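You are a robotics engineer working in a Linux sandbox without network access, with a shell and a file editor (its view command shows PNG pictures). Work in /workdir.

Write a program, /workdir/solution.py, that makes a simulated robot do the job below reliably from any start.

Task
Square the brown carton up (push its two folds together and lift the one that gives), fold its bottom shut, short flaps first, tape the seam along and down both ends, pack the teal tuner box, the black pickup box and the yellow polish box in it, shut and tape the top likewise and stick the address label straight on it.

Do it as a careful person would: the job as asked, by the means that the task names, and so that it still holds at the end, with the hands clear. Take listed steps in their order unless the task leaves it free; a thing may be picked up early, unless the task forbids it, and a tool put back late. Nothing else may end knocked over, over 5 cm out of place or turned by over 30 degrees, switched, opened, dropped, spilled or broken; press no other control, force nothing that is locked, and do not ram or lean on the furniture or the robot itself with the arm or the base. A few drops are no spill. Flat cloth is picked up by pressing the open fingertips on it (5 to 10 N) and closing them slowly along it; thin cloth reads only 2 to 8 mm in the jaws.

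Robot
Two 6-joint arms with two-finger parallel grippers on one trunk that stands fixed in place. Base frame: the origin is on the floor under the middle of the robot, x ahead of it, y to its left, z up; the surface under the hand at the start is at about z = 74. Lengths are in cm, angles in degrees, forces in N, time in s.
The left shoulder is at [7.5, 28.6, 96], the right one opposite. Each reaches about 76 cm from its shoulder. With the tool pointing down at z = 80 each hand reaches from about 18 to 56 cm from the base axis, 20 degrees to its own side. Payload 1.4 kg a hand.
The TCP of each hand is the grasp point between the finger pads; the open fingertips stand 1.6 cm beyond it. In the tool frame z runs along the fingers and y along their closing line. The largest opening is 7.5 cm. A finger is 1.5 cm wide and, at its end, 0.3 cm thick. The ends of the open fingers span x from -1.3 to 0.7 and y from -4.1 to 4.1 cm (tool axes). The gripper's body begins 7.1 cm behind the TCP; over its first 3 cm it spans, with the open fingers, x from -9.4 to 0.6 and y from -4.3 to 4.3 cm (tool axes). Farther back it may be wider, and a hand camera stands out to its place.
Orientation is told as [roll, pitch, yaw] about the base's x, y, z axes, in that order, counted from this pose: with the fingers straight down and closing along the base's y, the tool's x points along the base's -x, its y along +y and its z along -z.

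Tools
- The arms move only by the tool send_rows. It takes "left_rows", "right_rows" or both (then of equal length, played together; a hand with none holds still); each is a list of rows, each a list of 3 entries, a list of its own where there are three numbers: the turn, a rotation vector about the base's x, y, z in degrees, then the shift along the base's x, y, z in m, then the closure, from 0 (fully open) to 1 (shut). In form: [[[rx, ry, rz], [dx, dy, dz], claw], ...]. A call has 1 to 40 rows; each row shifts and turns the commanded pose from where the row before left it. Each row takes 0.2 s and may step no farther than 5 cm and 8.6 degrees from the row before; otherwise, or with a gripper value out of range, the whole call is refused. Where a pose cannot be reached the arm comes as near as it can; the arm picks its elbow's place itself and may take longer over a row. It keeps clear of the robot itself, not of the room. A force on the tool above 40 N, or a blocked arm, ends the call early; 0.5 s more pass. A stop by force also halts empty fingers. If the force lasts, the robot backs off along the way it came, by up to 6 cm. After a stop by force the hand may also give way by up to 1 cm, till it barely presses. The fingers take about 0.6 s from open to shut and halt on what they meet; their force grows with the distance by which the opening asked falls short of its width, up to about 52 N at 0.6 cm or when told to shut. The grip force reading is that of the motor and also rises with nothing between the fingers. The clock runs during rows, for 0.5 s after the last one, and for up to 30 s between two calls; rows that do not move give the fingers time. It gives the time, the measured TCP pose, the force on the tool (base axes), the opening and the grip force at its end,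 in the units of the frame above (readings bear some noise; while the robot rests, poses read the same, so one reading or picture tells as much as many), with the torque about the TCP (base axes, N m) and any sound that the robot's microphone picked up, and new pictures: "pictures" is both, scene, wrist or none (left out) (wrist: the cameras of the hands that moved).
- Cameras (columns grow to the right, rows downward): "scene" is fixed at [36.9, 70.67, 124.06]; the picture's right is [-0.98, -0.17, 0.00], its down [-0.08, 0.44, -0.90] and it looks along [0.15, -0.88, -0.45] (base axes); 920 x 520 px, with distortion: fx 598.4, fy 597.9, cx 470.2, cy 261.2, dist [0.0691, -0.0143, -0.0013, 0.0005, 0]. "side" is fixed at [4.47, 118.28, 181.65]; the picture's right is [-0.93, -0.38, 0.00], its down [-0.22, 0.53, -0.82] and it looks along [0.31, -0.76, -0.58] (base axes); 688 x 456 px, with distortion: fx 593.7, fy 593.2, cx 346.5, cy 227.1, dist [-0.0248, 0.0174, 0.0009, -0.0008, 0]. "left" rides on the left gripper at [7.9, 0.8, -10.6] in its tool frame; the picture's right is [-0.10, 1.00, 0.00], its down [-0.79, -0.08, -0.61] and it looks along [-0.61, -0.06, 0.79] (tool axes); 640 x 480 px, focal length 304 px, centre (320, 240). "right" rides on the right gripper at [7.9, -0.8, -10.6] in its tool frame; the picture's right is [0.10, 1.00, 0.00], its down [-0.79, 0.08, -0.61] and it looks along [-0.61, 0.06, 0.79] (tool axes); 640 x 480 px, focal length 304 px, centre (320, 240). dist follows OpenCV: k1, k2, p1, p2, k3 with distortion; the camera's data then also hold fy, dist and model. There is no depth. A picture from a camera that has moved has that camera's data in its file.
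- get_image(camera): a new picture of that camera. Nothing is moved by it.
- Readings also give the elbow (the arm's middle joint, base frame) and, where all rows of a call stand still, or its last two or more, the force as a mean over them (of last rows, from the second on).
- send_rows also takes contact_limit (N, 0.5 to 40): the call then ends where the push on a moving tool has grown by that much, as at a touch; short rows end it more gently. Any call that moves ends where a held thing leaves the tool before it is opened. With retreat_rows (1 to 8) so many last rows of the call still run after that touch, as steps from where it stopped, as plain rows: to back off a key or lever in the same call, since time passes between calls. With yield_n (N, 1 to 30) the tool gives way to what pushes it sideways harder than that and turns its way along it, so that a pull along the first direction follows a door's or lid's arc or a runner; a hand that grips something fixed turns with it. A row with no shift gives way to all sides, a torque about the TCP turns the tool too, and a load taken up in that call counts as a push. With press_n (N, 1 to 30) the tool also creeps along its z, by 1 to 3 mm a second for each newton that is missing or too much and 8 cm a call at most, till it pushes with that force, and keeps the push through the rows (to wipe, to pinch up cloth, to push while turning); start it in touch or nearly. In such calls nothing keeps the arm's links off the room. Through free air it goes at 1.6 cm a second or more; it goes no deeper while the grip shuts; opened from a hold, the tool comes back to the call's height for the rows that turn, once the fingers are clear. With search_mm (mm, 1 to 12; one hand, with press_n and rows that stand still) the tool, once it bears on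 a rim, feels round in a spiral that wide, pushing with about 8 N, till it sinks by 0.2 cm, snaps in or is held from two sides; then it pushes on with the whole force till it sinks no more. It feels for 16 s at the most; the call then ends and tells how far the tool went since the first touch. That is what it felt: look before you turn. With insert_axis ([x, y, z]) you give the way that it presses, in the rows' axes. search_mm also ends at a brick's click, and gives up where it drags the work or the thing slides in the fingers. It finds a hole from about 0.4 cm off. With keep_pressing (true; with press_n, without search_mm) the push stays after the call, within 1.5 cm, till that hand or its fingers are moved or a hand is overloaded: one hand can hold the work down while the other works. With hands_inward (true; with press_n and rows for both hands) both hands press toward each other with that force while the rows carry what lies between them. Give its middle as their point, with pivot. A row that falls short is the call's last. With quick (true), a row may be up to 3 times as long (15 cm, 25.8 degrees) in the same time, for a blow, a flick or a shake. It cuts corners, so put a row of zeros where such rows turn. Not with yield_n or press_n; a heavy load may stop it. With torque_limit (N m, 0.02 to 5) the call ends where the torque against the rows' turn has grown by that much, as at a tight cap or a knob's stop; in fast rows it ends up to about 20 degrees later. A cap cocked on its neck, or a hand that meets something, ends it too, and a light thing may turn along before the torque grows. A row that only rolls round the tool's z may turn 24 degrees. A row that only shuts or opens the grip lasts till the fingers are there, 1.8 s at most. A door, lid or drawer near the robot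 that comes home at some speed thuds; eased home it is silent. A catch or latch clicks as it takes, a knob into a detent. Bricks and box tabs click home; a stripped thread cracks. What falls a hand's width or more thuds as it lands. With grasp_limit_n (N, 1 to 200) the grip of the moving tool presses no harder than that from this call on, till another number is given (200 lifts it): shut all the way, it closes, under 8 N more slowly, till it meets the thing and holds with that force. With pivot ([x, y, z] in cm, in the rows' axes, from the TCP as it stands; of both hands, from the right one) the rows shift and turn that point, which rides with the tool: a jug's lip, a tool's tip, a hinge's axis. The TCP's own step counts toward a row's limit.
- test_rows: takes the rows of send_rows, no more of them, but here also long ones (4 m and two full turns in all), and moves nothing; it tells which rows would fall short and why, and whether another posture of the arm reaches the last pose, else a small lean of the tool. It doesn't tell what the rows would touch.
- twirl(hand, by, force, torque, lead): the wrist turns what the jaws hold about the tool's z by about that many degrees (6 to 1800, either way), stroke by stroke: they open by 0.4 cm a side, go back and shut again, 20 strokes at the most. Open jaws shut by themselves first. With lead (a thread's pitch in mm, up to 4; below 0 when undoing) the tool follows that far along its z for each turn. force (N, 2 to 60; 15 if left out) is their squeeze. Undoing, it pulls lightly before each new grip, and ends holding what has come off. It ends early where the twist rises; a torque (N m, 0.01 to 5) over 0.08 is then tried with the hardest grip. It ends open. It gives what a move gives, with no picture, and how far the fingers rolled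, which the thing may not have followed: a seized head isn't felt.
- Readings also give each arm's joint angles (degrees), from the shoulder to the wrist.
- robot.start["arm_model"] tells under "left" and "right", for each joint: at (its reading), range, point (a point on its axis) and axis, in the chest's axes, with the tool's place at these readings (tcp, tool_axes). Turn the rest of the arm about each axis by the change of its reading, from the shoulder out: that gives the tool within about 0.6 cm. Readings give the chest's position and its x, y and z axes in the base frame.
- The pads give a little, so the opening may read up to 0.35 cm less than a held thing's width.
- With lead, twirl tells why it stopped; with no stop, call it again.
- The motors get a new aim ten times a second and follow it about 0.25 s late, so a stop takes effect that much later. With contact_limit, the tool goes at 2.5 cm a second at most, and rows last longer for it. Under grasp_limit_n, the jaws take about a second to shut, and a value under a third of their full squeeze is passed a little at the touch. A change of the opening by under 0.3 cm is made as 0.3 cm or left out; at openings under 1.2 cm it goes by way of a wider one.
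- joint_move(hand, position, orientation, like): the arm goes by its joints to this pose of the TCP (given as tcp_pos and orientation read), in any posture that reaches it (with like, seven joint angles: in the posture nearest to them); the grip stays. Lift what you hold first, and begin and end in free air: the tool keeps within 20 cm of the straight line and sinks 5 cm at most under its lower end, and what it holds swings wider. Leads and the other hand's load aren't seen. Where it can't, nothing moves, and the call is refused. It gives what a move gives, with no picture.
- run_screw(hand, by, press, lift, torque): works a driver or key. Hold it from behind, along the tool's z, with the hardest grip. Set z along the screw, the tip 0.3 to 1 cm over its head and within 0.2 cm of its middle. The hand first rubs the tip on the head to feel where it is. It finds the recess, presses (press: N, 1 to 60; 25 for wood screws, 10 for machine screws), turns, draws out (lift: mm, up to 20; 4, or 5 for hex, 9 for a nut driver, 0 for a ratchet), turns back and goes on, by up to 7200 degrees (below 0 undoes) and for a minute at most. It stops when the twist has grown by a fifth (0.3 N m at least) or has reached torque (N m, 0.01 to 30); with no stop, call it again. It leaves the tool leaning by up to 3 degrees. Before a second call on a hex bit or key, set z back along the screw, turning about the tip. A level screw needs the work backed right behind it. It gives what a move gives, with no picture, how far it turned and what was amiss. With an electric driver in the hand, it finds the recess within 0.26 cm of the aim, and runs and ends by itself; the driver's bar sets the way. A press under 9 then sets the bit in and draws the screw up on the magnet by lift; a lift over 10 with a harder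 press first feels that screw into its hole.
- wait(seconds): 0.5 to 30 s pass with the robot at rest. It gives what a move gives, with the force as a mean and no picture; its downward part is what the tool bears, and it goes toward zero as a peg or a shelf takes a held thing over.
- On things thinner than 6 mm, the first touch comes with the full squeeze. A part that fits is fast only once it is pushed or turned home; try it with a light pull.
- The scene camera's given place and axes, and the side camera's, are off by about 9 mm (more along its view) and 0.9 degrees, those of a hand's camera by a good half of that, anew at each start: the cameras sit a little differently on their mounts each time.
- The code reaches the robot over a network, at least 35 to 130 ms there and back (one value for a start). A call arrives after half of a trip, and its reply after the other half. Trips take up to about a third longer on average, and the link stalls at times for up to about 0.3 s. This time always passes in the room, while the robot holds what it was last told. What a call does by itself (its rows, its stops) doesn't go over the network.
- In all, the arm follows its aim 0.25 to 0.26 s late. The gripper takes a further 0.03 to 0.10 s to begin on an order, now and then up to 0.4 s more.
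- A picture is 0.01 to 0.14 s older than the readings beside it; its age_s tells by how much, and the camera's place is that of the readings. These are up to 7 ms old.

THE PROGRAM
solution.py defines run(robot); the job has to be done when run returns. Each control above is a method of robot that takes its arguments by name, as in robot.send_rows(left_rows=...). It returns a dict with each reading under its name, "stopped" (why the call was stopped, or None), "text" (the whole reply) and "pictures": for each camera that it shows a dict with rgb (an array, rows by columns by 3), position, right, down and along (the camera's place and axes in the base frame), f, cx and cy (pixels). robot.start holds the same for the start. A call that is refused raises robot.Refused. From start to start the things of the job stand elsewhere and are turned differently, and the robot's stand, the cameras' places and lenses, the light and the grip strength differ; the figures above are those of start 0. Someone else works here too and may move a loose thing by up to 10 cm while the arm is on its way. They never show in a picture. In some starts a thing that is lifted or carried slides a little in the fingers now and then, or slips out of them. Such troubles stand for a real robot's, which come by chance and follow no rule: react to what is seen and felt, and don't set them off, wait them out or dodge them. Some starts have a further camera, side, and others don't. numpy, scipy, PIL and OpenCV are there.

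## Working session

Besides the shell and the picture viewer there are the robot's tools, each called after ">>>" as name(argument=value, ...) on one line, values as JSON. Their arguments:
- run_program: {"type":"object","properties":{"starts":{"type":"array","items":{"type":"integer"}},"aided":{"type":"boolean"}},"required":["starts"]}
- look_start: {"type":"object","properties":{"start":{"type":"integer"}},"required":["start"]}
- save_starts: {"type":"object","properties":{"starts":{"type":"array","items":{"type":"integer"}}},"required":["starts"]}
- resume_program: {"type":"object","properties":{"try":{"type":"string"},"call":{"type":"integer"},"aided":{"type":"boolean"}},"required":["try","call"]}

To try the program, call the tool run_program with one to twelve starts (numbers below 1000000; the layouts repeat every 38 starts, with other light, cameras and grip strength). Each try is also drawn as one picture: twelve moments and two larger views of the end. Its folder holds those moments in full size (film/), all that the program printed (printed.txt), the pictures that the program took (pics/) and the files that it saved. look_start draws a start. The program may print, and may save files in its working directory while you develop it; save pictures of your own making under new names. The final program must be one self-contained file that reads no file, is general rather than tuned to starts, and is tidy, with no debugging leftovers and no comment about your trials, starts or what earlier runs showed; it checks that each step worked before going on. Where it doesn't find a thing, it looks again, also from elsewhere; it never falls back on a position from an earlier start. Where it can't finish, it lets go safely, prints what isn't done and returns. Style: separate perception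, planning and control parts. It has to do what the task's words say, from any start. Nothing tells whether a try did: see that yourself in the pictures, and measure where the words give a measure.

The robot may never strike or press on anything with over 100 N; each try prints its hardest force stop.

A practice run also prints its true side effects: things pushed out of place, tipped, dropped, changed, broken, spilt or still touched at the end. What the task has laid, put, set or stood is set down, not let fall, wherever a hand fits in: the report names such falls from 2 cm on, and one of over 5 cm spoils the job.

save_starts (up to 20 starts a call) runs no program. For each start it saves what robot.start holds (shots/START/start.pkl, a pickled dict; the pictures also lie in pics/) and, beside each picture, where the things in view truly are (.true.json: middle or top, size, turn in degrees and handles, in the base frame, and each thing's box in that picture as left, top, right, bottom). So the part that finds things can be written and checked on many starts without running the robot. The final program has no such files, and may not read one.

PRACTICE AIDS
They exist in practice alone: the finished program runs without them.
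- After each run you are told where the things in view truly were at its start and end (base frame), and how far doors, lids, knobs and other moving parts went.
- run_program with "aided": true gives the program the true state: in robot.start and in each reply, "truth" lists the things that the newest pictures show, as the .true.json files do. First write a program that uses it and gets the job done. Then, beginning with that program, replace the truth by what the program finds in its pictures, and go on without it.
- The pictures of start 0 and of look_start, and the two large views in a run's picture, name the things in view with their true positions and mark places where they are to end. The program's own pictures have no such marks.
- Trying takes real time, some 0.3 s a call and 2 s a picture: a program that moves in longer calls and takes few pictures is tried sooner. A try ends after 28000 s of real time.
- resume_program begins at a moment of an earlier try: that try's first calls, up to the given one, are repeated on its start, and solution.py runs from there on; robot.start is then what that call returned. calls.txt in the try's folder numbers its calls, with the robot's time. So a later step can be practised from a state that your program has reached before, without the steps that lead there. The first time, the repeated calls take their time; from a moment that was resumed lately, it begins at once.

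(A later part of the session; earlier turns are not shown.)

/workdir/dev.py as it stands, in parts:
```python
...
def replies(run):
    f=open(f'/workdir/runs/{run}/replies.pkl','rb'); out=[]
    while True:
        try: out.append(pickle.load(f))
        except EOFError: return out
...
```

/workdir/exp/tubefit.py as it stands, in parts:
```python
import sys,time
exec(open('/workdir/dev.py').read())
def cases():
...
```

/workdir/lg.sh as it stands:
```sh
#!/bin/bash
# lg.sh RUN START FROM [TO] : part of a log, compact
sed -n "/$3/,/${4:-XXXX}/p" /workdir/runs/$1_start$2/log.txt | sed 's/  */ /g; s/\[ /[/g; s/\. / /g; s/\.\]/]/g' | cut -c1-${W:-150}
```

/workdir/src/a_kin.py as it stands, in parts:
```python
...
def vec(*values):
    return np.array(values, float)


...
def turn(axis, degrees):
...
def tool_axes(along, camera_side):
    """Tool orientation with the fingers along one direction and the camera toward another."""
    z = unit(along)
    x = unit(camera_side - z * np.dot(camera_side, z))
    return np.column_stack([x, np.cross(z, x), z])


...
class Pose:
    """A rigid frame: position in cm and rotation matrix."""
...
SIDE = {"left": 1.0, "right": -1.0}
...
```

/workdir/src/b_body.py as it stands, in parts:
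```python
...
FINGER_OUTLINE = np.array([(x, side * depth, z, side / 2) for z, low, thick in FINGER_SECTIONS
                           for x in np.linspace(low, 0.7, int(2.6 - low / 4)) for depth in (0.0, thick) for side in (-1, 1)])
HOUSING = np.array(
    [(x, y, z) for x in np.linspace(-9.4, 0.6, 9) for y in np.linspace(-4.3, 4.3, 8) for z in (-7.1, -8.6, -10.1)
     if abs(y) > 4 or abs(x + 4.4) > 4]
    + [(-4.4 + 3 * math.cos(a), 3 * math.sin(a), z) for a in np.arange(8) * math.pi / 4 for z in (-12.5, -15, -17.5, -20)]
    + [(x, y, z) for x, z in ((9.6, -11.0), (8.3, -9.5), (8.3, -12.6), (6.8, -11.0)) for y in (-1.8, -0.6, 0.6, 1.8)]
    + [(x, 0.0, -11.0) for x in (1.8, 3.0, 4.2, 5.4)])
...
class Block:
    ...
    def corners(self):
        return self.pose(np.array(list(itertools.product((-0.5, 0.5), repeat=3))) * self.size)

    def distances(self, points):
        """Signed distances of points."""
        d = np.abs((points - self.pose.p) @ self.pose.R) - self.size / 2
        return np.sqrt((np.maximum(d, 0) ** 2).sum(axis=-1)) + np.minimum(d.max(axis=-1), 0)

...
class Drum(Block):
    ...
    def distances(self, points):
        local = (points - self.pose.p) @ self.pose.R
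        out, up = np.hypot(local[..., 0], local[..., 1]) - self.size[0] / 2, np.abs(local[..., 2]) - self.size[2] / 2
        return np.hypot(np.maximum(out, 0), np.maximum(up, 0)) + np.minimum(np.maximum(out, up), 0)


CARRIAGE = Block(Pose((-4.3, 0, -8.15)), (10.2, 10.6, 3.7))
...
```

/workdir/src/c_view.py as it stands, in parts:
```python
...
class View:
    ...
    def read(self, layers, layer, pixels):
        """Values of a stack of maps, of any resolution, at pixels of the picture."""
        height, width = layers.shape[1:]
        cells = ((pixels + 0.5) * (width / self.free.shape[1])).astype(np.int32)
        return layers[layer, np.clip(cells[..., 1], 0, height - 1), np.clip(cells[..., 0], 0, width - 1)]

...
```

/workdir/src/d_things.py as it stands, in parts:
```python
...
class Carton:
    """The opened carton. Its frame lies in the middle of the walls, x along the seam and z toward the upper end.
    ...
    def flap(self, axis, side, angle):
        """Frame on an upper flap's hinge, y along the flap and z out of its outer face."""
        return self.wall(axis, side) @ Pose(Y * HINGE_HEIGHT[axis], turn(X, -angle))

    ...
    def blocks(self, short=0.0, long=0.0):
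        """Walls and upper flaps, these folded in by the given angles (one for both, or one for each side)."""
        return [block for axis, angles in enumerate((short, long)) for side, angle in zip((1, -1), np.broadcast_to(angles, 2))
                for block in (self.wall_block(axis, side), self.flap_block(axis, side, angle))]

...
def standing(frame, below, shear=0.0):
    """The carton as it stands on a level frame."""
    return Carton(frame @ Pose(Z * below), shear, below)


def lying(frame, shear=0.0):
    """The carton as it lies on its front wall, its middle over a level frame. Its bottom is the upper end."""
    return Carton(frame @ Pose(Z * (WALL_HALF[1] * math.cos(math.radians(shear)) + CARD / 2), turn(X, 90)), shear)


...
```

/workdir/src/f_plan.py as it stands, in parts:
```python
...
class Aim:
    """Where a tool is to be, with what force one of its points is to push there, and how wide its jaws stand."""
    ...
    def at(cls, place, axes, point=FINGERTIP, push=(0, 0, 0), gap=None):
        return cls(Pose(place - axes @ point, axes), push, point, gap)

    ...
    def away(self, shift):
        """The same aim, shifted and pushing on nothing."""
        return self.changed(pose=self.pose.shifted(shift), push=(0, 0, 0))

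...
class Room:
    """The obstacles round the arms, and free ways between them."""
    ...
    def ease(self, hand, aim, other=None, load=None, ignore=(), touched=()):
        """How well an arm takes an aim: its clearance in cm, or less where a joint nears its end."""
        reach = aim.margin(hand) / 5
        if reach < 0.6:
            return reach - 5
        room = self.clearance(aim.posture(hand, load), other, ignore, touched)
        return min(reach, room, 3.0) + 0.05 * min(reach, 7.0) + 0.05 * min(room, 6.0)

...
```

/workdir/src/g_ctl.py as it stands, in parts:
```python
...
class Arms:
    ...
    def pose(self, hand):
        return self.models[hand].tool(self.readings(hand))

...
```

>>> run_program(starts=[2,3,6,14,21], aided=true)

```text
start 2: the program ran to its end; ended at 293 s after 158 calls; force stops 1, the hardest at 40 N; side effects: none; picture: runs/072_start2/film.png
truly, at the start (base frame, cm): brown carton middle [44.7, 11.1, 74.2], turned -72.0 degrees; teal tuner box middle [53.8, -23.6, 76.0], turned 1.0 degrees; brown carton inside top [40.4, 9.8, 82.3], turned -72.0 degrees; black pickup box middle [32.4, -31.9, 75.7], turned 95.0 degrees; yellow polish box middle [50.9, -33.5, 75.7], turned 101.0 degrees; address label middle [69.5, -28.2, 81.5], turned -77.0 degrees; brown carton left bottom flap middle [35.4, 11.3, 74.8], turned to 0.0 degrees (shut 90.0, open 0.0); brown carton front bottom flap middle [36.0, 8.4, 74.2], turned to 0.0 degrees (shut 90.0, open 0.0); grey bar magnet middle [37.5, 48.5, 74.4], turned -90.0 degrees; brown carton left wall middle [43.8, 14.0, 74.8], turned to 2.0 degrees (shut 90.0, open 0.0); grey bar magnet middle [42.5, 48.5, 74.4], turned -90.0 degrees; brown carton back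 bottom flap middle [40.8, -6.9, 75.1], turned to 0.0 degrees (shut 90.0, open 0.0); brown carton left top flap middle [52.1, 16.6, 74.8], turned to 0.0 degrees (shut 90.0, open 0.0); wound coil middle [49.0, 48.0, 74.7], turned -90.0 degrees; red tape gun middle [52.5, 33.5, 76.9], turned 5.0 degrees; brown carton back wall middle [49.5, -4.1, 75.1], turned to 178.0 degrees (shut 90.0, open 0.0)
truly, at the end (base frame, cm): brown carton middle [39.2, 10.7, 74.2], turned -70.0 degrees; teal tuner box middle [53.8, -23.6, 76.0], turned 1.0 degrees; black pickup box middle [32.4, -31.9, 75.7], turned 95.0 degrees; yellow polish box middle [50.9, -33.5, 75.7], turned 101.0 degrees; address label middle [69.5, -28.2, 81.5], turned -77.0 degrees; brown carton back bottom flap middle [31.5, 5.1, 90.3], turned to 0.1 degrees (shut 90.0, open 0.0); brown carton back wall middle [40.1, 8.2, 90.3], turned to 99.4 degrees (shut 90.0, open 0.0); brown carton left wall middle [35.8, 19.9, 82.3], turned to 80.6 degrees (shut 90.0, open 0.0); brown carton back top flap middle [48.7, 11.4, 90.4], turned to -0.5 degrees (shut 90.0, open 0.0); brown carton left bottom flap middle [27.6, 16.9, 82.3], turned to -0.0 degrees (shut 90.0, open 0.0); brown carton right bottom flap middle [35.3, -4.1, 82.2], turned to -0.0 degrees (shut 90.0, open 0.0); brown carton left top flap middle [44.0, 22.9, 82.3], turned to 1.3 degrees (shut 90.0, open 0.0); brown carton right wall middle [43.5, -1.0, 82.2], turned to 80.6 degrees (shut 90.0, open 0.0); brown carton front bottom flap middle [30.6, 7.5, 74.2], turned to 0.5 degrees (shut 90.0, open 0.0); brown carton front top flap middle [47.8, 13.8, 74.2], turned to 0.7 degrees (shut 90.0, open 0.0); red tape gun middle [52.5, 33.8, 76.9], turned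 3.0 degrees
truly, parts that move: brown carton left bottom flap turns from 90 (shut) to 0 (open) degrees: 0 at the start, 0 to 0 on the way, -0 at the end; brown carton front bottom flap turns from 90 (shut) to 0 (open) degrees: 0 at the start, 0 to 0.6 on the way, 0.5 at the end; brown carton left wall turns from 90 (shut) to 0 (open) degrees: 2 at the start, 2 to 135.1 on the way, 80.6 at the end; brown carton back bottom flap turns from 90 (shut) to 0 (open) degrees: 0 at the start, 0 to 0.1 on the way, 0.1 at the end; brown carton left top flap turns from 90 (shut) to 0 (open) degrees: 0 at the start, 0 to 2.9 on the way, 1.3 at the end; brown carton back wall turns from 90 (shut) to 0 (open) degrees: 178 at the start, 45 to 178 on the way, 99.4 at the end; brown carton front top flap turns from 90 (shut) to 0 (open) degrees: 0 at the start, 0 to 0.8 on the way, 0.7 at the end; brown carton back top flap turns from 90 (shut) to 0 (open) degrees: 0 at the start, -0.5 to 0 on the way, -0.5 at the end
trouble in stand_up the hands do not get hold of it

start 3: the program ran to its end; ended at 286 s after 144 calls; force stops 0; side effects: none; picture: runs/072_start3/film.png
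truly, at the start (base frame, cm): brown carton middle [54.1, 8.7, 74.2], turned -106.0 degrees; teal tuner box middle [48.1, -24.9, 76.0], turned -80.0 degrees; brown carton inside top [49.8, 9.9, 82.3], turned -106.0 degrees; black pickup box middle [39.2, -25.2, 75.7], turned -81.0 degrees; yellow polish box middle [40.2, -35.7, 75.7], turned -173.0 degrees; address label middle [59.9, -34.5, 81.5], turned -70.0 degrees; brown carton back bottom flap middle [40.8, -4.1, 75.1], turned to 0.0 degrees (shut 90.0, open 0.0); brown carton right bottom flap middle [40.3, -7.1, 74.5], turned to -0.0 degrees (shut 90.0, open 0.0); brown carton front bottom flap middle [45.3, 11.3, 74.2], turned to 0.0 degrees (shut 90.0, open 0.0); brown carton left bottom flap middle [46.5, 14.0, 74.8], turned to 0.0 degrees (shut 90.0, open 0.0); brown carton back wall middle [49.5, -6.7, 75.1], turned to 178.0 degrees (shut 90.0, open 0.0); brown carton left wall middle [54.9, 11.6, 74.8], turned to 2.0 degrees (shut 90.0, open 0.0); brown carton back top flap middle [58.3, -9.3, 75.1], turned to 0.0 degrees (shut 90.0, open 0.0); brown carton front top flap middle [62.8, 6.1, 74.2], turned to 0.0 degrees (shut 90.0, open 0.0); brown carton left top flap middle [63.3, 9.1, 74.8], turned to 0.0 degrees (shut 90.0, open 0.0); label feeder middle [62.4, -33.6, 77.7], turned -70.0 degrees
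truly, at the end (base frame, cm): brown carton middle [43.5, -5.7, 74.2], turned -107.0 degrees; teal tuner box middle [47.7, -25.5, 76.0], turned -78.0 degrees; brown carton inside top [39.2, -4.4, 82.3], turned -107.0 degrees; black pickup box middle [39.2, -25.2, 75.7], turned -81.0 degrees; yellow polish box middle [40.2, -35.7, 75.7], turned -173.0 degrees; address label middle [59.9, -34.5, 81.5], turned -70.0 degrees; brown carton back bottom flap middle [34.4, -4.0, 90.5], turned to 0.2 degrees (shut 90.0, open 0.0); brown carton back wall middle [43.1, -6.8, 90.5], turned to 94.1 degrees (shut 90.0, open 0.0); brown carton right wall middle [40.0, -16.9, 82.3], turned to 85.9 degrees (shut 90.0, open 0.0); brown carton back top flap middle [51.9, -9.5, 90.5], turned to 0.1 degrees (shut 90.0, open 0.0); brown carton right bottom flap middle [31.6, -14.3, 82.3], turned to -0.0 degrees (shut 90.0, open 0.0); brown carton left bottom flap middle [38.3, 7.0, 82.4], turned to -0.0 degrees (shut 90.0, open 0.0); brown carton right top flap middle [48.3, -19.4, 82.3], turned to 1.4 degrees (shut 90.0, open 0.0); brown carton left wall middle [46.7, 4.4, 82.4], turned to 85.9 degrees (shut 90.0, open 0.0); brown carton left top flap middle [55.0, 1.8, 82.4], turned to 0.0 degrees (shut 90.0, open 0.0); brown carton front bottom flap middle [34.8, -3.0, 74.2], turned to 0.4 degrees (shut 90.0, open 0.0)
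truly, parts that move: brown carton back bottom flap turns from 90 (shut) to 0 (open) degrees: 0 at the start, 0 to 0.2 on the way, 0.2 at the end; brown carton right bottom flap turns from 90 (shut) to 0 (open) degrees: -0 at the start, -0 to -0 on the way, -0 at the end; brown carton front bottom flap turns from 90 (shut) to 0 (open) degrees: 0 at the start, 0 to 1.4 on the way, 0.4 at the end; brown carton left bottom flap turns from 90 (shut) to 0 (open) degrees: 0 at the start, 0 to 0 on the way, -0 at the end; brown carton back wall turns from 90 (shut) to 0 (open) degrees: 178 at the start, 45 to 178 on the way, 94.1 at the end; brown carton left wall turns from 90 (shut) to 0 (open) degrees: 2 at the start, 2 to 135.1 on the way, 85.9 at the end; brown carton back top flap turns from 90 (shut) to 0 (open) degrees: 0 at the start, 0 to 0.1 on the way, 0.1 at the end; brown carton front top flap turns from 90 (shut) to 0 (open) degrees: 0 at the start, 0 to 1 on the way, 0.9 at the end
trouble in stand_up the hands do not get hold of it

start 6: the program ran to its end; ended at 209 s after 108 calls; force stops 0; side effects: none; picture: runs/072_start6/film.png
truly, at the start (base frame, cm): brown carton middle [45.8, 9.6, 74.2], turned -83.0 degrees; teal tuner box middle [44.3, -23.6, 76.0], turned -79.0 degrees; brown carton inside top [41.3, 9.0, 82.3], turned -83.0 degrees; black pickup box middle [35.3, -26.2, 75.7], turned 91.0 degrees; yellow polish box middle [56.2, -25.9, 75.7], turned 113.0 degrees; address label middle [69.1, -29.3, 81.5], turned -78.0 degrees; brown carton front bottom flap middle [36.7, 8.5, 74.2], turned to 0.0 degrees (shut 90.0, open 0.0); brown carton left bottom flap middle [36.7, 11.5, 74.8], turned to 0.0 degrees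 (shut 90.0, open 0.0); brown carton back bottom flap middle [38.5, -7.4, 75.1], turned to 0.0 degrees (shut 90.0, open 0.0); brown carton right bottom flap middle [39.3, -10.3, 74.5], turned to -0.0 degrees (shut 90.0, open 0.0); brown carton left wall middle [45.4, 12.5, 74.8], turned to 2.0 degrees (shut 90.0, open 0.0); brown carton back wall middle [47.6, -6.3, 75.1], turned to 178.0 degrees (shut 90.0, open 0.0); brown carton left top flap middle [54.1, 13.5, 74.8], turned to 0.0 degrees (shut 90.0, open 0.0); brown carton front top flap middle [54.8, 10.6, 74.2], turned to 0.0 degrees (shut 90.0, open 0.0); brown carton back top flap middle [56.7, -5.3, 75.1], turned to 0.0 degrees (shut 90.0, open 0.0); red tape gun middle [49.6, 30.9, 76.9], turned 2.0 degrees
truly, at the end (base frame, cm): brown carton middle [43.5, -5.1, 74.2], turned -80.0 degrees; teal tuner box middle [44.3, -23.6, 76.0], turned -79.0 degrees; black pickup box middle [35.3, -26.2, 75.7], turned 91.0 degrees; yellow polish box middle [56.2, -25.9, 75.7], turned 113.0 degrees; address label middle [69.1, -29.3, 81.5], turned -78.0 degrees; brown carton back bottom flap middle [34.7, -7.9, 90.5], turned to 0.2 degrees (shut 90.0, open 0.0); brown carton back wall middle [43.7, -6.3, 90.5], turned to 94.5 degrees (shut 90.0, open 0.0); brown carton right bottom flap middle [37.0, -18.2, 82.3], turned to -0.0 degrees (shut 90.0, open 0.0); brown carton right wall middle [45.6, -16.7, 82.3], turned to 85.5 degrees (shut 90.0, open 0.0); brown carton left wall middle [41.6, 5.3, 82.4], turned to 85.5 degrees (shut 90.0, open 0.0); brown carton left bottom flap middle [33.0, 3.8, 82.4], turned to -0.0 degrees (shut 90.0, open 0.0); brown carton back top flap middle [52.7, -4.7, 90.5], turned to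 -0.6 degrees (shut 90.0, open 0.0); brown carton left top flap middle [50.3, 6.8, 82.4], turned to 1.2 degrees (shut 90.0, open 0.0); brown carton right top flap middle [54.2, -15.2, 82.3], turned to -0.0 degrees (shut 90.0, open 0.0); brown carton front bottom flap middle [34.5, -6.7, 74.2], turned to 0.9 degrees (shut 90.0, open 0.0); brown carton front top flap middle [52.5, -3.5, 74.2], turned to 1.0 degrees (shut 90.0, open 0.0)
truly, parts that move: brown carton front bottom flap turns from 90 (shut) to 0 (open) degrees: 0 at the start, 0 to 1.1 on the way, 0.9 at the end; brown carton left bottom flap turns from 90 (shut) to 0 (open) degrees: 0 at the start, 0 to 0 on the way, -0 at the end; brown carton back bottom flap turns from 90 (shut) to 0 (open) degrees: 0 at the start, 0 to 0.2 on the way, 0.2 at the end; brown carton right bottom flap turns from 90 (shut) to 0 (open) degrees: -0 at the start, -0 to -0 on the way, -0 at the end; brown carton left wall turns from 90 (shut) to 0 (open) degrees: 2 at the start, 2 to 135.1 on the way, 85.5 at the end; brown carton back wall turns from 90 (shut) to 0 (open) degrees: 178 at the start, 45 to 178 on the way, 94.5 at the end; brown carton left top flap turns from 90 (shut) to 0 (open) degrees: 0 at the start, 0 to 5.4 on the way, 1.2 at the end; brown carton front top flap turns from 90 (shut) to 0 (open) degrees: 0 at the start, 0 to 1.1 on the way, 1 at the end
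trouble in stand_up the hands do not get hold of it

start 14: the program ran to its end; ended at 485 s after 218 calls; force stops 0; side effects: none; picture: runs/072_start14/film.png
truly, at the start (base frame, cm): brown carton middle [47.8, 10.9, 74.2], turned -115.0 degrees; teal tuner box middle [43.5, -26.5, 76.0], turned -91.0 degrees; brown carton inside top [43.8, 12.8, 82.3], turned -115.0 degrees; black pickup box middle [33.6, -26.1, 75.7], turned -97.0 degrees; yellow polish box middle [52.6, -26.4, 75.7], turned 72.0 degrees; address label middle [63.3, -31.3, 81.5], turned -107.0 degrees; brown carton right wall middle [39.7, -6.3, 74.5], turned to 2.0 degrees (shut 90.0, open 0.0); brown carton back bottom flap middle [32.7, 0.3, 75.1], turned to 0.0 degrees (shut 90.0, open 0.0); brown carton front bottom flap middle [39.5, 14.8, 74.2], turned to 0.0 degrees (shut 90.0, open 0.0); brown carton left bottom flap middle [41.2, 17.3, 74.8], turned to 0.0 degrees (shut 90.0, open 0.0); brown carton right top flap middle [47.6, -10.1, 74.5], turned to -0.0 degrees (shut 90.0, open 0.0); brown carton back wall middle [41.0, -3.6, 75.1], turned to 178.0 degrees (shut 90.0, open 0.0); brown carton right bottom flap middle [31.8, -2.6, 74.5], turned to -0.0 degrees (shut 90.0, open 0.0); brown carton back top flap middle [49.2, -7.5, 75.1], turned to 0.0 degrees (shut 90.0, open 0.0); brown carton left wall middle [49.1, 13.6, 74.8], turned to 2.0 degrees (shut 90.0, open 0.0); brown carton front top flap middle [56.1, 7.0, 74.2], turned to 0.0 degrees (shut 90.0, open 0.0)
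truly, at the end (base frame, cm): brown carton middle [44.7, -4.5, 78.4], turned -145.0 degrees; teal tuner box middle [43.5, -26.5, 76.0], turned -91.0 degrees; brown carton inside top [39.4, 3.1, 79.1], turned -145.0 degrees; black pickup box middle [33.6, -26.1, 75.7], turned -97.0 degrees; yellow polish box middle [52.6, -26.4, 75.7], turned 72.0 degrees; address label middle [63.3, -31.3, 81.5], turned -107.0 degrees; brown carton back top flap middle [39.7, 2.7, 94.8], turned to 2.9 degrees (shut 90.0, open 0.0); brown carton right top flap middle [34.2, -9.1, 90.2], turned to -0.5 degrees (shut 90.0, open 0.0); brown carton back wall middle [36.8, 6.8, 87.2], turned to 90.2 degrees (shut 90.0, open 0.0); brown carton right wall middle [31.6, -5.2, 82.9], turned to 89.8 degrees (shut 90.0, open 0.0); brown carton back bottom flap middle [36.0, 7.9, 79.1], turned to 52.3 degrees (shut 90.0, open 0.0); brown carton front top flap middle [47.5, -8.5, 86.1], turned to 0.0 degrees (shut 90.0, open 0.0); brown carton left top flap middle [52.6, 3.7, 90.2], turned to -0.0 degrees (shut 90.0, open 0.0); brown carton left bottom flap middle [45.1, 7.4, 78.8], turned to 87.8 degrees (shut 90.0, open 0.0); brown carton left wall middle [49.9, 7.6, 82.9], turned to 89.8 degrees (shut 90.0, open 0.0); brown carton front bottom flap middle [40.8, 1.1, 74.2], turned to 57.5 degrees (shut 90.0, open 0.0)
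truly, parts that move: brown carton right wall turns from 90 (shut) to 0 (open) degrees: 2 at the start, 2 to 135.1 on the way, 89.8 at the end; brown carton back bottom flap turns from 90 (shut) to 0 (open) degrees: 0 at the start, -1.5 to 90.3 on the way, 52.3 at the end; brown carton front bottom flap turns from 90 (shut) to 0 (open) degrees: 0 at the start, -1.5 to 90.3 on the way, 57.5 at the end; brown carton left bottom flap turns from 90 (shut) to 0 (open) degrees: 0 at the start, 0 to 96.4 on the way, 87.8 at the end; brown carton right top flap turns from 90 (shut) to 0 (open) degrees: -0 at the start, -0.5 to -0 on the way, -0.5 at the end; brown carton back wall turns from 90 (shut) to 0 (open) degrees: 178 at the start, 45 to 178 on the way, 90.2 at the end; brown carton right bottom flap turns from 90 (shut) to 0 (open) degrees: -0 at the start, -0 to 101.6 on the way, 87.6 at the end; brown carton back top flap turns from 90 (shut) to 0 (open) degrees: 0 at the start, -0.6 to 14.6 on the way, 2.9 at the end
trouble in turn_over the carton is not as it should be

start 21: the program ran to its end; ended at 158 s after 88 calls; force stops 0; side effects: none; picture: runs/072_start21/film.png
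truly, at the start (base frame, cm): brown carton middle [28.2, 2.7, 74.2], turned -83.0 degrees; teal tuner box middle [36.8, -33.7, 76.0], turned 84.0 degrees; brown carton inside top [23.8, 2.2, 82.3], turned -83.0 degrees; black pickup box middle [22.4, -34.4, 75.7], turned -83.0 degrees; yellow polish box middle [44.6, -28.1, 75.7], turned -83.0 degrees; address label middle [56.3, -40.8, 81.5], turned -64.0 degrees; brown carton left wall middle [27.8, 5.7, 74.8], turned to 2.0 degrees (shut 90.0, open 0.0); brown carton left bottom flap middle [19.2, 4.6, 74.8], turned to 0.0 degrees (shut 90.0, open 0.0); brown carton front bottom flap middle [19.2, 1.6, 74.2], turned to 0.0 degrees (shut 90.0, open 0.0); brown carton left top flap middle [36.5, 6.8, 74.8], turned to 0.0 degrees (shut 90.0, open 0.0); brown carton front top flap middle [37.3, 3.9, 74.2], turned to 0.0 degrees (shut 90.0, open 0.0); brown carton back wall middle [30.3, -13.1, 75.1], turned to 178.0 degrees (shut 90.0, open 0.0); brown carton back bottom flap middle [21.2, -14.3, 75.1], turned to 0.0 degrees (shut 90.0, open 0.0); brown carton back top flap middle [39.3, -12.0, 75.1], turned to 0.0 degrees (shut 90.0, open 0.0); brown carton right wall middle [30.7, -16.1, 74.5], turned to 2.0 degrees (shut 90.0, open 0.0); brown carton right bottom flap middle [22.0, -17.2, 74.5], turned to -0.0 degrees (shut 90.0, open 0.0)
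truly, at the end (base frame, cm): brown carton middle [28.1, 2.1, 74.2], turned -85.0 degrees; teal tuner box middle [36.8, -33.7, 76.0], turned 84.0 degrees; brown carton inside top [23.7, 1.7, 82.3], turned -85.0 degrees; black pickup box middle [22.4, -34.4, 75.7], turned -83.0 degrees; yellow polish box middle [44.6, -28.1, 75.7], turned -83.0 degrees; address label middle [56.3, -40.8, 81.5], turned -64.0 degrees; brown carton back bottom flap middle [20.5, -14.6, 75.1], turned to 0.0 degrees (shut 90.0, open 0.0); brown carton left bottom flap middle [19.2, 4.3, 74.8], turned to 0.0 degrees (shut 90.0, open 0.0); brown carton back wall middle [29.6, -13.8, 75.1], turned to 178.0 degrees (shut 90.0, open 0.0); brown carton left wall middle [27.9, 5.1, 74.8], turned to 2.0 degrees (shut 90.0, open 0.0); brown carton front bottom flap middle [19.0, 1.3, 74.2], turned to 0.0 degrees (shut 90.0, open 0.0); brown carton left top flap middle [36.6, 5.9, 74.8], turned to 0.3 degrees (shut 90.0, open 0.0); brown carton front top flap middle [37.2, 2.9, 74.2], turned to 0.0 degrees (shut 90.0, open 0.0); brown carton back top flap middle [38.7, -13.0, 75.1], turned to 0.0 degrees (shut 90.0, open 0.0); red tape gun middle [35.6, 24.2, 76.9], turned 0.0 degrees
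truly, parts that move: brown carton left wall turns from 90 (shut) to 0 (open) degrees: 2 at the start, 2 to 2.1 on the way, 2 at the end; brown carton left bottom flap turns from 90 (shut) to 0 (open) degrees: 0 at the start, 0 to 0 on the way, 0 at the end; brown carton front bottom flap turns from 90 (shut) to 0 (open) degrees: 0 at the start, 0 to 0 on the way, 0 at the end; brown carton left top flap turns from 90 (shut) to 0 (open) degrees: 0 at the start, 0 to 0.3 on the way, 0.3 at the end; brown carton front top flap turns from 90 (shut) to 0 (open) degrees: 0 at the start, -0.1 to 0.1 on the way, 0 at the end; brown carton back wall turns from 90 (shut) to 0 (open) degrees: 178 at the start, 178 to 178 on the way, 178 at the end; brown carton back bottom flap turns from 90 (shut) to 0 (open) degrees: 0 at the start, 0 to 0 on the way, 0 at the end; brown carton back top flap turns from 90 (shut) to 0 (open) degrees: 0 at the start, 0 to 0 on the way, 0 at the end
trouble in square_up the carton is not as it should be
```

```bash
cd /workdir; for s in 2 3 6; do W=130 ./lg.sh 072 $s "== stand_up" | grep -v "SEEN" | head -14; done; W=130 ./lg.sh 072 21 "== square_up" | head -40
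```

```text
== stand_up from call 95 cpu 23
 facing [6 -6 6] [4 4 8]
 carry [47.9 1.2] 107 -> [41 2] 38 goal [41 2] 38 cpu 1.07
#96 t157 l [40.3 13.3 80.7] F2 g0.0 w 80.2 
#97 t160 r [48.6 -12.4 82.8] F2 g0.0 w 80.2 
#98 t161 l [41 12 80.9] F4 g0.0 r [48.2 -11.1 82.4] F5 g0.0 w 71.3 
#99 t162 l [40.9 12 80.5] F2 g0.0 r [48.1 -11.3 82.4] F3 g0.0 w 70.8 
#100 t162 l [40.9 12.2 80.7] F3 g0.0 r [48.5 -11.5 82.6] F1 g0.0 w 70.6 
#101 t163 r [48.6 -11.7 82.6] F3 g0.0 w 70.6 
#102 t165 l [41.5 11.1 81.9] F9 g0.0 r [48.6 -11.3 82.2] F7 g0.0 w 67.8 
#103 t168 l [40.3 9.9 92.3] F2 g0.0 r [47.8 -10.2 92.5] F4 g0.0 w 70.5 
#104 t170 l [39.3 13.8 90.5] F3 g0.0 r [49.5 -13.3 91.8] F4 g0.0 w 70.4 
#105 t173 l [41.9 13.3 99.3] F3 g0.0 w 70.4 
#107 t175 r [42.5 -9.4 101.3] F2 g0.0 w 70.4 
== stand_up from call 109 cpu 35
 facing [5 -5 7] [5 5 7]
 carry [48.8 -6.2] 68 -> [43.5 -1 ] 38 goal [43.5 -1 ] 38 cpu 1.17
#110 t205 l [51 8 81.1] F2 g0.0 w 87.3 
#111 t210 r [40.4 -18.1 82.6] F2 g0.0 w 87.3 
#112 t211 l [50.4 6.6 81.1] F4 g0.0 r [40.9 -16.6 82.4] F4 g0.0 w 87.3 
#113 t212 l [50.4 6.7 81.1] F2 g0.0 r [41 -16.6 82.6] F3 g0.0 w 87.3 
#114 t213 r [40.8 -16.5 82.5] F3 g0.0 w 87.3 
#115 t215 l [49.8 6 81.2] F5 g0.0 r [40.8 -15.5 82.6] F6 g0.0 w 90.4 
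#116 t218 l [48.2 5.7 90.7] F4 g0.0 r [41 -14.8 92.5] F4 g0.0 w 111.0 
#117 t220 l [50.6 8.9 90.8] F3 g0.0 r [40.5 -18.3 91.9] F4 g0.0 w 87.0 
#118 t224 l [43.2 4.7 101 ] F6 g0.0 w 87.0 
#120 t228 r [42.8 -18.7 99.3] F4 g0.0 w 87.0 
 TRUE [48.3 -6.3 82.4] 65.2 up 90 wall 87.0 B [0, 0, 1, 0] T [0, 0, 1, 0]
== stand_up from call 71 cpu 18
 facing [4 -7 6] [4 4 8]
 carry [46.8 0.9] 93 -> [41 2] 38 goal [41 2] 38 cpu 0.91
#72 t132 l [42.6 14.8 81.2] F2 g0.0 w 84.4 
#73 t136 r [44.2 -13.3 82.6] F2 g0.0 w 84.4 
#74 t136 l [42.8 13.2 81.2] F2 g0.0 r [44 -11.7 82.4] F1 g0.0 w 84.4 
#75 t137 r [44.2 -11.8 82.2] F2 g0.0 w 84.4 
#76 t138 l [42.8 13.1 81.1] F3 g0.0 r [43.9 -11.7 82.2] F1 g0.0 w 84.4 
#77 t139 r [44.1 -11.7 82.3] F1 g0.0 w 84.4 
#78 t141 l [42.4 12 81.3] F6 g0.0 r [43.9 -11 82.4] F5 g0.0 w 94.0 
#79 t144 l [41.4 11.1 91.8] F4 g0.0 r [43.8 -10.2 92.3] F2 g0.0 w 87.9 
#80 t146 l [42 15.1 90.7] F3 g0.0 r [45 -13.6 91.6] F3 g0.0 w 85.5 
#81 t150 l [41.4 12.4 100.9] F5 g0.0 w 85.5 
#83 t153 r [41.4 -10.4 100.8] F5 g0.0 w 85.5 
== square_up from call 52 cpu 16
#53 t84 l [29.8 15.1 82.3] F2 g0.0 w 2.0 
#54 t86 r [32.2 -21.1 83.4] F2 g7.5 w 2.0 
 note brown carton [28.2 2.9] -82 err [-0.1 0.1] 0.6
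 note brown carton [28.2 2.7] -83 err [-0.1 -0.1] 0.5
#57 t88 l [29.7 15 77 ] F3 g0.0 r [32.1 -20.9 77.3] F2 g7.5 w 2.0 left hand out of reach, approached as far as the arm can: row 6 
#58 t89 l [29.6 15 76.9] F2 g0.0 r [32.1 -20.8 77.1] F2 g7.5 w 2.0 left hand out of reach, approached as far as the arm can: row 1
#59 t95 l [33.9 13.7 74.6] F24 g0.0 r [36.4 -20 76.4] F8 g7.5 w 2.1 
#60 t101 l [33.8 14 74.6] F35 g0.0 r [35.9 -18.4 84 ] F16 g7.5 w 2.1 
 spread 37.21
 TRUE [29.2 -5.1 76.9] 95.1 up 90 wall 2.1 B [0, 0, 0, 0] T [0, 0, 0, 0]
 spread 37.21
 TRUE [29.2 -5.1 76.9] 95.1 up 90 wall 2.1 B [0, 0, 0, 0] T [0, 0, 0, 0]
#63 t104 r [36.5 -20.8 76.1] F2 g7.5 w 2.1 
#64 t105 l [34 13.4 75 ] F4 g0.0 w 2.0 
#65 t106 r [36.7 -20.9 76.2] F2 g7.5 w 2.0 
#66 t107 l [33.9 13.7 80.6] F2 g0.0 r [36.5 -20.9 82.1] F2 g7.5 w 2.0 
#67 t109 l [29.7 15.2 82.1] F3 g0.0 w 2.0 
#68 t110 r [31.8 -20.9 83.4] F2 g7.5 w 2.0 
 note brown carton [28.4 2.2] -85 err [-0.2 -0.1] 0.2
 note brown carton [28.2 2.7] -83 err [-0.4 0.4] 2.5
#71 t113 l [29.6 14.8 77 ] F3 g0.0 r [32.1 -21 77.5] F2 g7.5 w 2.0 left hand out of reach, approached as far as the arm can: row 6
#72 t114 l [29.6 14.8 77 ] F3 g0.0 r [32.1 -20.8 77.2] F1 g7.5 w 2.0 left hand out of reach, approached as far as the arm can: row
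#73 t119 l [34.2 14.3 74.2] F16 g0.0 r [36.2 -19.4 76.7] F4 g7.5 w 2.0 
#74 t125 l [34.2 14.3 74.2] F15 g0.0 r [35.4 -14.3 85.5] F2 g7.5 w 2.0 
 spread 33.6
 TRUE [29 -5.2 74.6] 95.8 up 90 wall 2.0 B [0, 0, 0, 0] T [0, 0, 0, 0]
#76 t131 l [35.3 6.9 76.2] F2 g0.0 r [33.4 -4.1 89.4] F4 g7.5 w 2.0 
#77 t134 l [33.1 21.9 91.2] F2 g0.0 r [33.6 -5.5 89.3] F1 g7.5 w 2.0 
#78 t137 r [32.9 2.2 83.5] F4 g7.5 w 2.0 
#79 t143 r [36 -14.5 95.5] F3 g7.5 w 2.0 
#80 t145 l [27.9 6.1 101.1] F1 g0.0 w 2.0 
#82 t147 r [27.8 -16.1 101.2] F2 g7.5 w 2.0 
 SEEN [32.4 -5.3 81.9] 96.5 shear 18 agree -0.02 views 2 cpu 0.95
 TRUE [28.9 -5.8 74.6] 95.1 up 90 wall 2.0 B [0, 0, 0, 0] T [0, 0, 0, 0]
#84 t150 l [21.5 4 106.8] F2 g0.0 w 2.0 
#86 t154 r [18.2 -11.5 105.2] F1 g7.5 w 2.0 
 SEEN [21.7 2.8 81 ] 89.7 shear 33 agree 0.04 views 4 cpu 3.7
 TRUE [28.9 -5.8 74.6] 95.1 up 90 wall 2.0 B [0, 0, 0, 0] T [0, 0, 0, 0]
!! TROUBLE the carton is not as it should be ['square_up:2241', 'true_up:1899', 'tube:1841', 'inspect:1831']
```

```bash
cd /workdir; grep "#57 \|#58 " runs/072_start21/log.txt; python3 - <<'EOF'
exec(open('/workdir/dev.py').read())
R=replies('072_start21')
for n,r,T in R:
    if n in (57,58): print([l for l in r['text'].split('\n') if 'reach' in l], r['left_joint angles'], r['left_elbow'])
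EOF
W=140 ./lg.sh 072 14 "== stand_up" | grep -v "agree \[" | head -130
```

```text
#57 t88 l [29.7 15.  77. ] F3 g0.0 r [ 32.1 -20.9  77.3] F2 g7.5 w 2.0  left hand out of reach, approached as far as the arm can: row 6 (row 6: the arm would meet the robot's body; short by 1.1 cm and 0.0 degrees)
#58 t89 l [29.6 15.  76.9] F2 g0.0 r [ 32.1 -20.8  77.1] F2 g7.5 w 2.0  left hand out of reach, approached as far as the arm can: row 1 (row 1: the arm would meet the robot's body; short by 0.5 cm and 0.0 degrees)
["left hand out of reach, approached as far as the arm can: row 6 (row 6: the arm would meet the robot's body; short by 1.1 cm and 0.0 degrees)"] [13.6, 12.8, 0.0, 150.1, -6.1, 65.8, 27.0] [13.59, 28.21, 121.72]
["left hand out of reach, approached as far as the arm can: row 1 (row 1: the arm would meet the robot's body; short by 0.5 cm and 0.0 degrees)"] [13.6, 12.9, 0.0, 150.2, -6.1, 65.8, 27.0] [13.72, 28.09, 121.71]
== stand_up from call 71 cpu 24
 facing [5 -5 7] [4 6 7]
 carry [39.8 -2.4] 59 -> [41 2] 38 goal [41 2] 38 cpu 0.85
#72 t140 l [44.1 11.8 80.8] F2 g0.0 w 86.1 
#73 t144 r [29.9 -12.9 82.4] F1 g0.0 w 86.1 
#74 t145 l [43.1 10.3 80.9] F5 g0.0 r [30.7 -11.6 82.2] F3 g0.0 w 86.1 
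#75 t146 l [43.2 10.1 81 ] F2 g0.0 r [30.5 -11.4 82.1] F2 g0.0 w 86.1 
#76 t148 l [42.3 9.6 81.3] F6 g0.0 r [31 -10.7 82.2] F5 g0.0 w 93.7 
#77 t151 l [40.9 9.4 91.4] F4 g0.0 r [32 -9.9 92.7] F3 g0.0 w 87.1 
#78 t153 l [43.6 12.1 90.8] F3 g0.0 r [30.2 -13.3 91.4] F3 g0.0 w 86.1 
#79 t157 l [34.1 8.7 100.8] F5 g0.0 w 86.1 
#81 t159 r [33.5 -14.6 99.7] F2 g0.0 w 86.1 
 SEEN [37.9 -4.1 82.3] 63.1 shear 4 agree 0.16 views 2 cpu 0.94
 TRUE [37.8 -3.9 82.4] 62.2 up 90 wall 86.1 B [0, 0, 0, 0] T [0, 0, 1, 0]
 facing [5 -5 7] [4 7 6]
 carry [37.9 -4.1] 63 -> [41 2] 38 goal [41 2] 38 cpu 0.9
#83 t166 l [41.4 10.1 81.2] F2 g0.0 w 86.1 
#84 t169 r [28.5 -15.1 82.4] F2 g0.0 w 86.1 
#85 t170 l [40.4 8.6 81.1] F3 g0.0 r [29.3 -13.8 82.2] F3 g0.0 w 86.1 
#86 t171 l [40.4 8.7 81 ] F3 g0.0 w 86.1 
#87 t172 r [29.4 -13.7 82.3] F1 g0.0 w 86.1 
#88 t172 r [29.2 -13.7 82.2] F1 g0.0 w 86.1 
#89 t174 l [39.6 8 81.1] F5 g0.0 r [29.6 -12.9 82.5] F6 g0.0 w 95.6 
#90 t177 l [38.2 8.1 91.1] F4 g0.0 r [30.4 -12.2 92.5] F1 g0.0 w 111.4 
#91 t179 l [40.8 10.8 90.6] F2 g0.0 r [28.8 -15.6 91.4] F3 g0.0 w 85.7 
#92 t183 l [32.1 6.8 101.1] F2 g0.0 w 85.7 
#94 t186 r [31.8 -16.2 99.7] F1 g0.0 w 85.7 
 SEEN [36.7 -4.3 82.3] 60.7 shear 5 agree 0.2 views 2 cpu 1.02
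 TRUE [36.6 -4.4 82.3] 59.8 up 90 wall 85.7 B [0, 0, 1, 0] T [0, 0, 1, 0]
 facing [7 0 7] [4 7 6]
 carry [36.7 -4.3] 61 -> [41 2] 38 goal [41 2] 38 cpu 0.97
#96 t193 l [40.7 9.6 80.8] F2 g0.0 w 85.7 
#97 t196 r [26.9 -14.9 82.4] F1 g0.0 w 85.7 
#98 t197 l [39.9 8.3 80.8] F1 g0.0 r [27.7 -13.4 82.3] F2 g0.0 w 85.7 
#99 t198 l [39.9 8.4 80.7] F3 g0.0 r [27.8 -13.6 82.2] F2 g0.0 w 85.7 
#100 t200 l [39.1 7.8 80.9] F5 g0.0 r [28.2 -12.8 82.5] F7 g0.0 w 93.0 
#101 t203 l [38.4 8.1 90.7] F6 g0.0 r [28.4 -13 91.5] F4 g0.0 w 96.8 
#102 t206 l [44.3 9.3 93.8] F3 g0.0 r [30.6 -9.7 94 ] F7 g0.0 w 97.2 
#103 t208 l [49.9 10 92.3] F4 g0.0 r [32.7 -5.9 91.5] F7 g0.0 w 93.5 
#104 t210 l [52.1 11.9 91.6] F6 g0.0 r [30.5 -7.9 91.1] F2 g0.0 w 90.9 
#105 t214 l [34.9 14.3 104.9] F3 g0.0 w 90.9 
#107 t217 r [35.1 -10.1 104.9] F3 g0.0 w 90.9 
 SEEN [39.3 4.3 87.2] 35.1 shear -2 agree 0.19 views 2 cpu 0.92
 TRUE [39.5 4.4 87.1] 36.0 up 180 wall 90.9 B [0, 0, 1, 0] T [0, 0, 2, 1]
 facing [6 6 6] [5 -5 7]
 carry [39.3 4.3] 35 -> [41 2] 38 goal [41 2] 38 cpu 0.62
#109 t223 l [50.2 13.2 89.4] F6 g0.0 w 90.9 
#110 t230 r [27.8 -4 90.6] F2 g0.0 w 90.9 
#111 t231 l [49 12.3 89.3] F7 g0.0 r [29.1 -3 90.7] F2 g0.0 w 90.9 
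#112 t232 r [28.9 -3 90.5] F2 g0.0 w 90.9 
#113 t233 r [29 -3 90.3] F2 g0.0 w 90.9 
#114 t235 l [48.4 11.8 89.5] F10 g0.0 r [30 -2.7 90.5] F8 g0.0 w 90.7 
#115 t236 l [48.9 10.8 90.8] F4 g0.0 r [31.1 -4.3 91.4] F6 g0.0 w 90.7 
#116 t238 l [49.6 9.8 89.6] F5 g0.0 r [32 -5.6 90.3] F7 g0.0 w 90.8 
#117 t240 l [51.8 11.9 89.8] F7 g0.0 r [29.7 -7.2 90.2] F3 g0.0 w 90.8 
#118 t243 l [35.1 14.4 104.6] F1 g0.0 w 90.8 
#120 t248 r [29.7 -6.4 104.3] F3 g0.0 w 90.8 
 SEEN [41.5 1.5 87.2] 40.0 shear -3 agree 0.24 views 2 cpu 0.85
 TRUE [41.5 1.6 87.1] 41.0 up 180 wall 90.8 B [0, 0, 1, 0] T [0, 0, 1, 1]
== fold from call 121 cpu 38
#122 t259 l [48.8 9.9 102.8] F5 g3.99 w 90.8 
#123 t266 r [30 -2.2 102.6] F3 g3.8 w 90.8 
#124 t266 l [48.7 9.8 99.3] F2 g3.99 r [30.1 -2.1 99.3] F3 g3.8 w 90.8 
#125 t267 l [48.8 10 99.3] F5 g3.99 r [30.2 -2.1 99.3] F1 g3.8 w 90.8 
#126 t268 r [30.2 -2.1 99.1] F1 g3.8 w 90.8 
#127 t272 l [43.4 4.4 94.6] F4 g3.99 r [34.1 1.2 91.8] F7 g1.48 w 87.8 
#128 t275 l [43.7 5.2 99 ] F7 g7.49 w 87.6 
#129 t278 l [40.7 2.6 91.9] F5 g7.49 w 87.6 
#130 t281 l [40.7 2.7 91.7] F4 g7.49 r [29.8 -2.4 101.7] F1 g1.52 w 87.6 
 after short_flaps [0 0.4 -0.4] [0 -0.3 -0.2]
 TRUE [40.9 1.3 87.1] 39.0 up 180 wall 87.6 B [96, 95, -1, -2] T [0, 0, 1, 1]
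#132 t283 r [35.4 -10.7 104.6] F4 g1.52 w 87.6 
 SEEN [40.7 1.3 87.2] 37.3 shear 3 agree 0.21 views 1 cpu 0.46
 TRUE [40.9 1.3 87.1] 39.0 up 180 wall 87.6 B [96, 95, -1, -2] T [0, 0, 1, 1]
#134 t288 r [35.4 -13.1 100.5] F2 g3.0 w 87.6 
#135 t289 r [38.7 -10.5 98.5] F3 g3.0 w 87.6 
#136 t290 r [38.9 -10.5 98.4] F1 g3.0 w 87.6 
#137 t291 r [38.9 -10.5 98.4] F3 g0.27 w 88.3 
#138 t296 r [34.7 -5.9 93.3] F11 g2.58 w 89.1 
#139 t298 l [37.2 6.6 102.7] F2 g7.49 w 89.1 
#140 t301 r [35.6 -7.4 95.2] F3 g0.27 w 89.2 
 after far_flap [0.1 -0 0 ] [-0.6 -0.3 -1.3]
 TRUE [40.3 2.9 87.4] 36.0 up 179 wall 89.2 B [86, 87, -1, 43] T [0, 0, 1, -1]
#142 t303 l [31.8 8.6 106.3] F3 g7.49 w 89.2 
 SEEN [40.1 2.9 87.2] 36.3 shear -1 agree 0.16 views 1 cpu 0.39
 TRUE [40.3 2.9 87.4] 36.0 up 179 wall 89.2 B [86, 87, -1, 43] T [0, 0, 1, -1]
#144 t310 l [31.9 7 103.9] F3 g4.48 w 89.2 
#145 t311 l [31.9 7 100.5] F4 g4.48 w 89.2 
#146 t312 l [31.9 7 100.4] F1 g4.48 w 89.2 
#147 t316 l [36.7 0.4 94.1] F6 g4.45 r [35.7 -7.4 95.4] F3 g0.27 w 89.8 
#148 t318 l [34.2 3.9 103 ] F2 g4.48 w 89.5 
#149 t320 r [36.7 -7.6 97.3] F2 g2.96 w 89.7 
#150 t321 r [32.3 -9.4 99.1] F2 g2.96 w 89.7 
 after long_flaps [-0.1 0.2 -0.2] [-0 0.1 0.1]
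 TRUE [40 2.7 87.1] 37.0 up 180 wall 89.7 B [86, 86, 41, 34] T [0, 0, 1, 1]
#152 t323 l [34.1 15.5 104.8] F1 g4.48 w 89.7 
#154 t326 r [30 -4.8 105.3] F4 g2.96 w 89.7 
 SEEN [39.9 2.7 87.2] 36.5 shear 1 agree 0.19 views 2 cpu 0.71
 TRUE [40 2.7 87.1] 37.0 up 180 wall 89.7 B [86, 86, 41, 34] T [0, 0, 1, 1]
#156 t329 l [30.8 32.2 102.6] F2 g4.48 w 89.7 
#157 t336 r [37.7 7.1 102.4] F5 g0.0 w 89.7 
#158 t337 r [37.9 7.3 102.2] F7 g0.0 w 89.7 
#159 t340 r [39.6 5 91.8] F28 g0.0 w 89.6 
 after hold_down [-0 0.2 -0 ] [0.8 -1.1 -1.2]
 TRUE [41.1 1.3 87 ] 37.0 up 179 wall 89.6 B [90, 90, 90, 84] T [0, 0, -4, 15]
== tape from call 160 cpu 51
 swing [34 32] 53 cpu 0.05
#161 t343 l [38.3 31.7 80.8] F2 g6.0 w 89.6 
 note tape gun [47.3 33.3] -1 err [-0.1 -0.1] -0.5
 note tape gun [47.1 33.3] -1 err [-0.2 -0.1] -0.5
#163 t344 l [38.3 31.6 74.9] F1 g6.0 w 89.6 
#164 t345 l [38.4 31.8 74.8] F3 g6.0 w 89.6 
#165 t347 l [38.4 31.7 74.8] F4 g2.17 w 89.6 
#166 t350 l [28.9 20.6 74.8] F3 g2.17 w 89.6 
#167 t352 l [28.7 20.6 74.8] F2 g5.97 w 89.6 
#168 t353 l [28.7 20.5 80.8] F2 g5.97 w 89.6 
 note tape gun [32.5 28.5] 53 err [-0.4 -0.3] 0.0
 note tape gun [32.8 28.6] 53 err [-0.1 -0.1] -0.5
#170 t360 l [30.2 22.6 80.8] F3 g5.97 w 89.6 
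 note tape gun [32.7 28.5] 53 err [-0.2 -0.3] 0.4
 note tape gun [32.8 28.6] 53 err [-0.1 -0.1] -0.5
#172 t362 l [30.4 22.5 74.8] F2 g5.97 w 89.6 
#173 t363 l [30.4 22.5 74.9] F2 g2.17 w 89.6 
#174 t365 l [30.2 22.7 81.7] F6 g2.17 w 89.6 
#175 t373 l [26.4 -9.6 107.5] F2 g2.17 w 89.5 
#176 t375 l [28.4 -8.2 107.6] F6 g2.17 w 89.5 
#177 t376 l [28.4 -8.3 108 ] F2 g2.17 w 89.5 
#178 t376 l [28.4 -8.4 108.1] F2 g2.17 w 89.5 
#179 t377 l [28.5 -8.4 108.3] F5 g2.17 w 89.5 
#180 t378 l [29.6 -7.7 108.2] F8 g2.2 w 89.5 
```

```bash
cd /workdir; grep -h "carry .* goal" runs/07[012]_start*/log.txt | awk '!s[$0]++' | sed 's/  */ /g' | cut -c1-40 | tr '\n' ';'; cat > exp/pinch1.py <<'EOF'
exec(open('/workdir/dev.py').read())
def grasps(side):
    """tool poses in the carton's frame"""
    K=Carton(Pose()); flap=K.flap(1,side,0)
    for u,tilt,cam,out in itertools.product((-9,-7,-4,0,4,7,9),range(-80,81,10),(1,-1),(0,8,-8)):
        axes=turn(flap.R[:,0],out)@turn(flap.R[:,2],tilt)@tool_axes(-flap.R[:,1],cam*flap.R[:,0])
        a=Aim.at(flap(u,6.6,0),axes,vec(-0.3,0,0.3),gap=2.5)
        pts=a.pose(np.vstack([FINGER_OUTLINE[:,:3]+np.outer(FINGER_OUTLINE[:,3],Y*2.5),HOUSING]))
        bl=K.blocks(); own=bl.pop(5 if side==1 else 7)
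        d=min(b.distances(pts).min() for b in bl); d2=min(own.distances(a.pose(HOUSING)).min(),own.distances(a.pose(CARRIAGE.corners())).min())
        if d>0.5 and d2>0.5: yield (u,tilt,cam,out),a.pose
G=list(grasps(1)); print(len(G))
room=Room()
for x,y,yaw in ((48.8,-6.2,68),(47.9,1.2,107),(46.8,0.9,93),(39.8,-2.4,59),(35,-3,97),(35,-3,70),(41,0,85)):
    K=lying(Pose((x,y,74),turn(Z,yaw+180)))
    for hand in SIDE:
        r=[]
        for g,P in G:
            a=Aim(K.pose@P,gap=2.5); e=min(room.ease(hand,b) for b in (a,a.away(-a.pose.R[:,2]*3)))
            if e>0.3:
                ok=[h for h in range(0,360,10) if room.ease(hand,Aim(standing(Pose((41,2,74),turn(Z,h)),13.2).pose@P,gap=2.5))>0.6]
                r.append((round(e,1),g,(ok[0],ok[-1],len(ok)) if ok else None))
        print(x,y,yaw,hand,len(r),sorted(r,key=lambda t:-t[0])[:3])
EOF
python3 exp/pinch1.py
```

```text
 carry [48.5 -6.3] 69 -> [42.5 2. ] 39 g; carry [47. -2.5] 92 -> [41. 1.] 38 goal; carry [39.7 -2.8] 58 -> [40.7 1. ] 42 g; carry [37. 1.4] 81 -> [41. 2.] 38 goal ; carry [37. 6.2] 83 -> [41. 2.] 38 goal ; carry [46.7 0. ] 94 -> [41. 2.] 38 goal; carry [39.8 -2.4] 59 -> [41. 2.] 38 goa; carry [37.9 -4.1] 63 -> [41. 2.] 38 goa; carry [36.7 -4.3] 61 -> [41. 2.] 38 goa; carry [39.3 4.3] 35 -> [41. 2.] 38 goal; carry [39.4 2.5] 38 -> [41. 2.] 38 goal; carry [47.9 1.2] 107 -> [41. 2.] 38 goa; carry [42.7 4.8] 118 -> [41.3 2.6] 54 g; carry [40.4 8.5] 114 -> [40.8 4.6] 68 g; carry [48.8 -6.2] 68 -> [43.5 -1. ] 38 ; carry [48.5 -6.3] 65 -> [43.5 -1. ] 38 ; carry [45. -6.] 70 -> [43.5 -1. ] 38 go; carry [46.8 0.9] 93 -> [41. 2.] 38 goal; carry [45.5 -1.6] 95 -> [41. 2.] 38 goa; carry [44.7 -3.8] 95 -> [41. 2.] 38 goa;260
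48.8 -6.2 68 left 44 [(2.2, (4, -70, 1, 8), (0, 350, 13)), (1.4, (4, 20, -1, 8), (40, 130, 10)), (1.4, (7, 30, -1, 8), (40, 140, 11))]
48.8 -6.2 68 right 26 [(1.6, (9, 20, 1, 8), (110, 150, 5)), (1.5, (0, 10, -1, 8), (120, 200, 9)), (1.5, (4, 20, -1, 8), (120, 200, 9))]
47.9 1.2 107 left 20 [(1.0, (-9, -20, -1, 8), (40, 80, 5)), (1.0, (-7, -20, -1, 8), (30, 70, 5)), (0.9, (-4, -30, 1, 8), (0, 350, 12))]
47.9 1.2 107 right 29 [(1.1, (-9, -20, -1, 8), (120, 150, 4)), (1.1, (-7, -30, 1, 8), (50, 140, 10)), (1.1, (-7, -20, -1, 8), (120, 150, 4))]
46.8 0.9 93 left 29 [(0.8, (-7, -20, 1, 8), (0, 350, 10)), (0.8, (-4, -10, 1, 8), (0, 350, 9)), (0.7, (-4, -20, 1, 8), (0, 350, 11))]
46.8 0.9 93 right 33 [(0.7, (-9, 0, -1, 8), (120, 200, 9)), (0.7, (-7, 0, -1, 8), (120, 190, 8)), (0.7, (-4, 0, -1, 8), (120, 180, 7))]
39.8 -2.4 59 left 1 [(0.9, (4, -60, 1, 8), (0, 350, 13))]
39.8 -2.4 59 right 0 []
35 -3 97 left 0 []
35 -3 97 right 0 []
35 -3 70 left 0 []
35 -3 70 right 0 []
41 0 85 left 0 []
41 0 85 right 0 []
```

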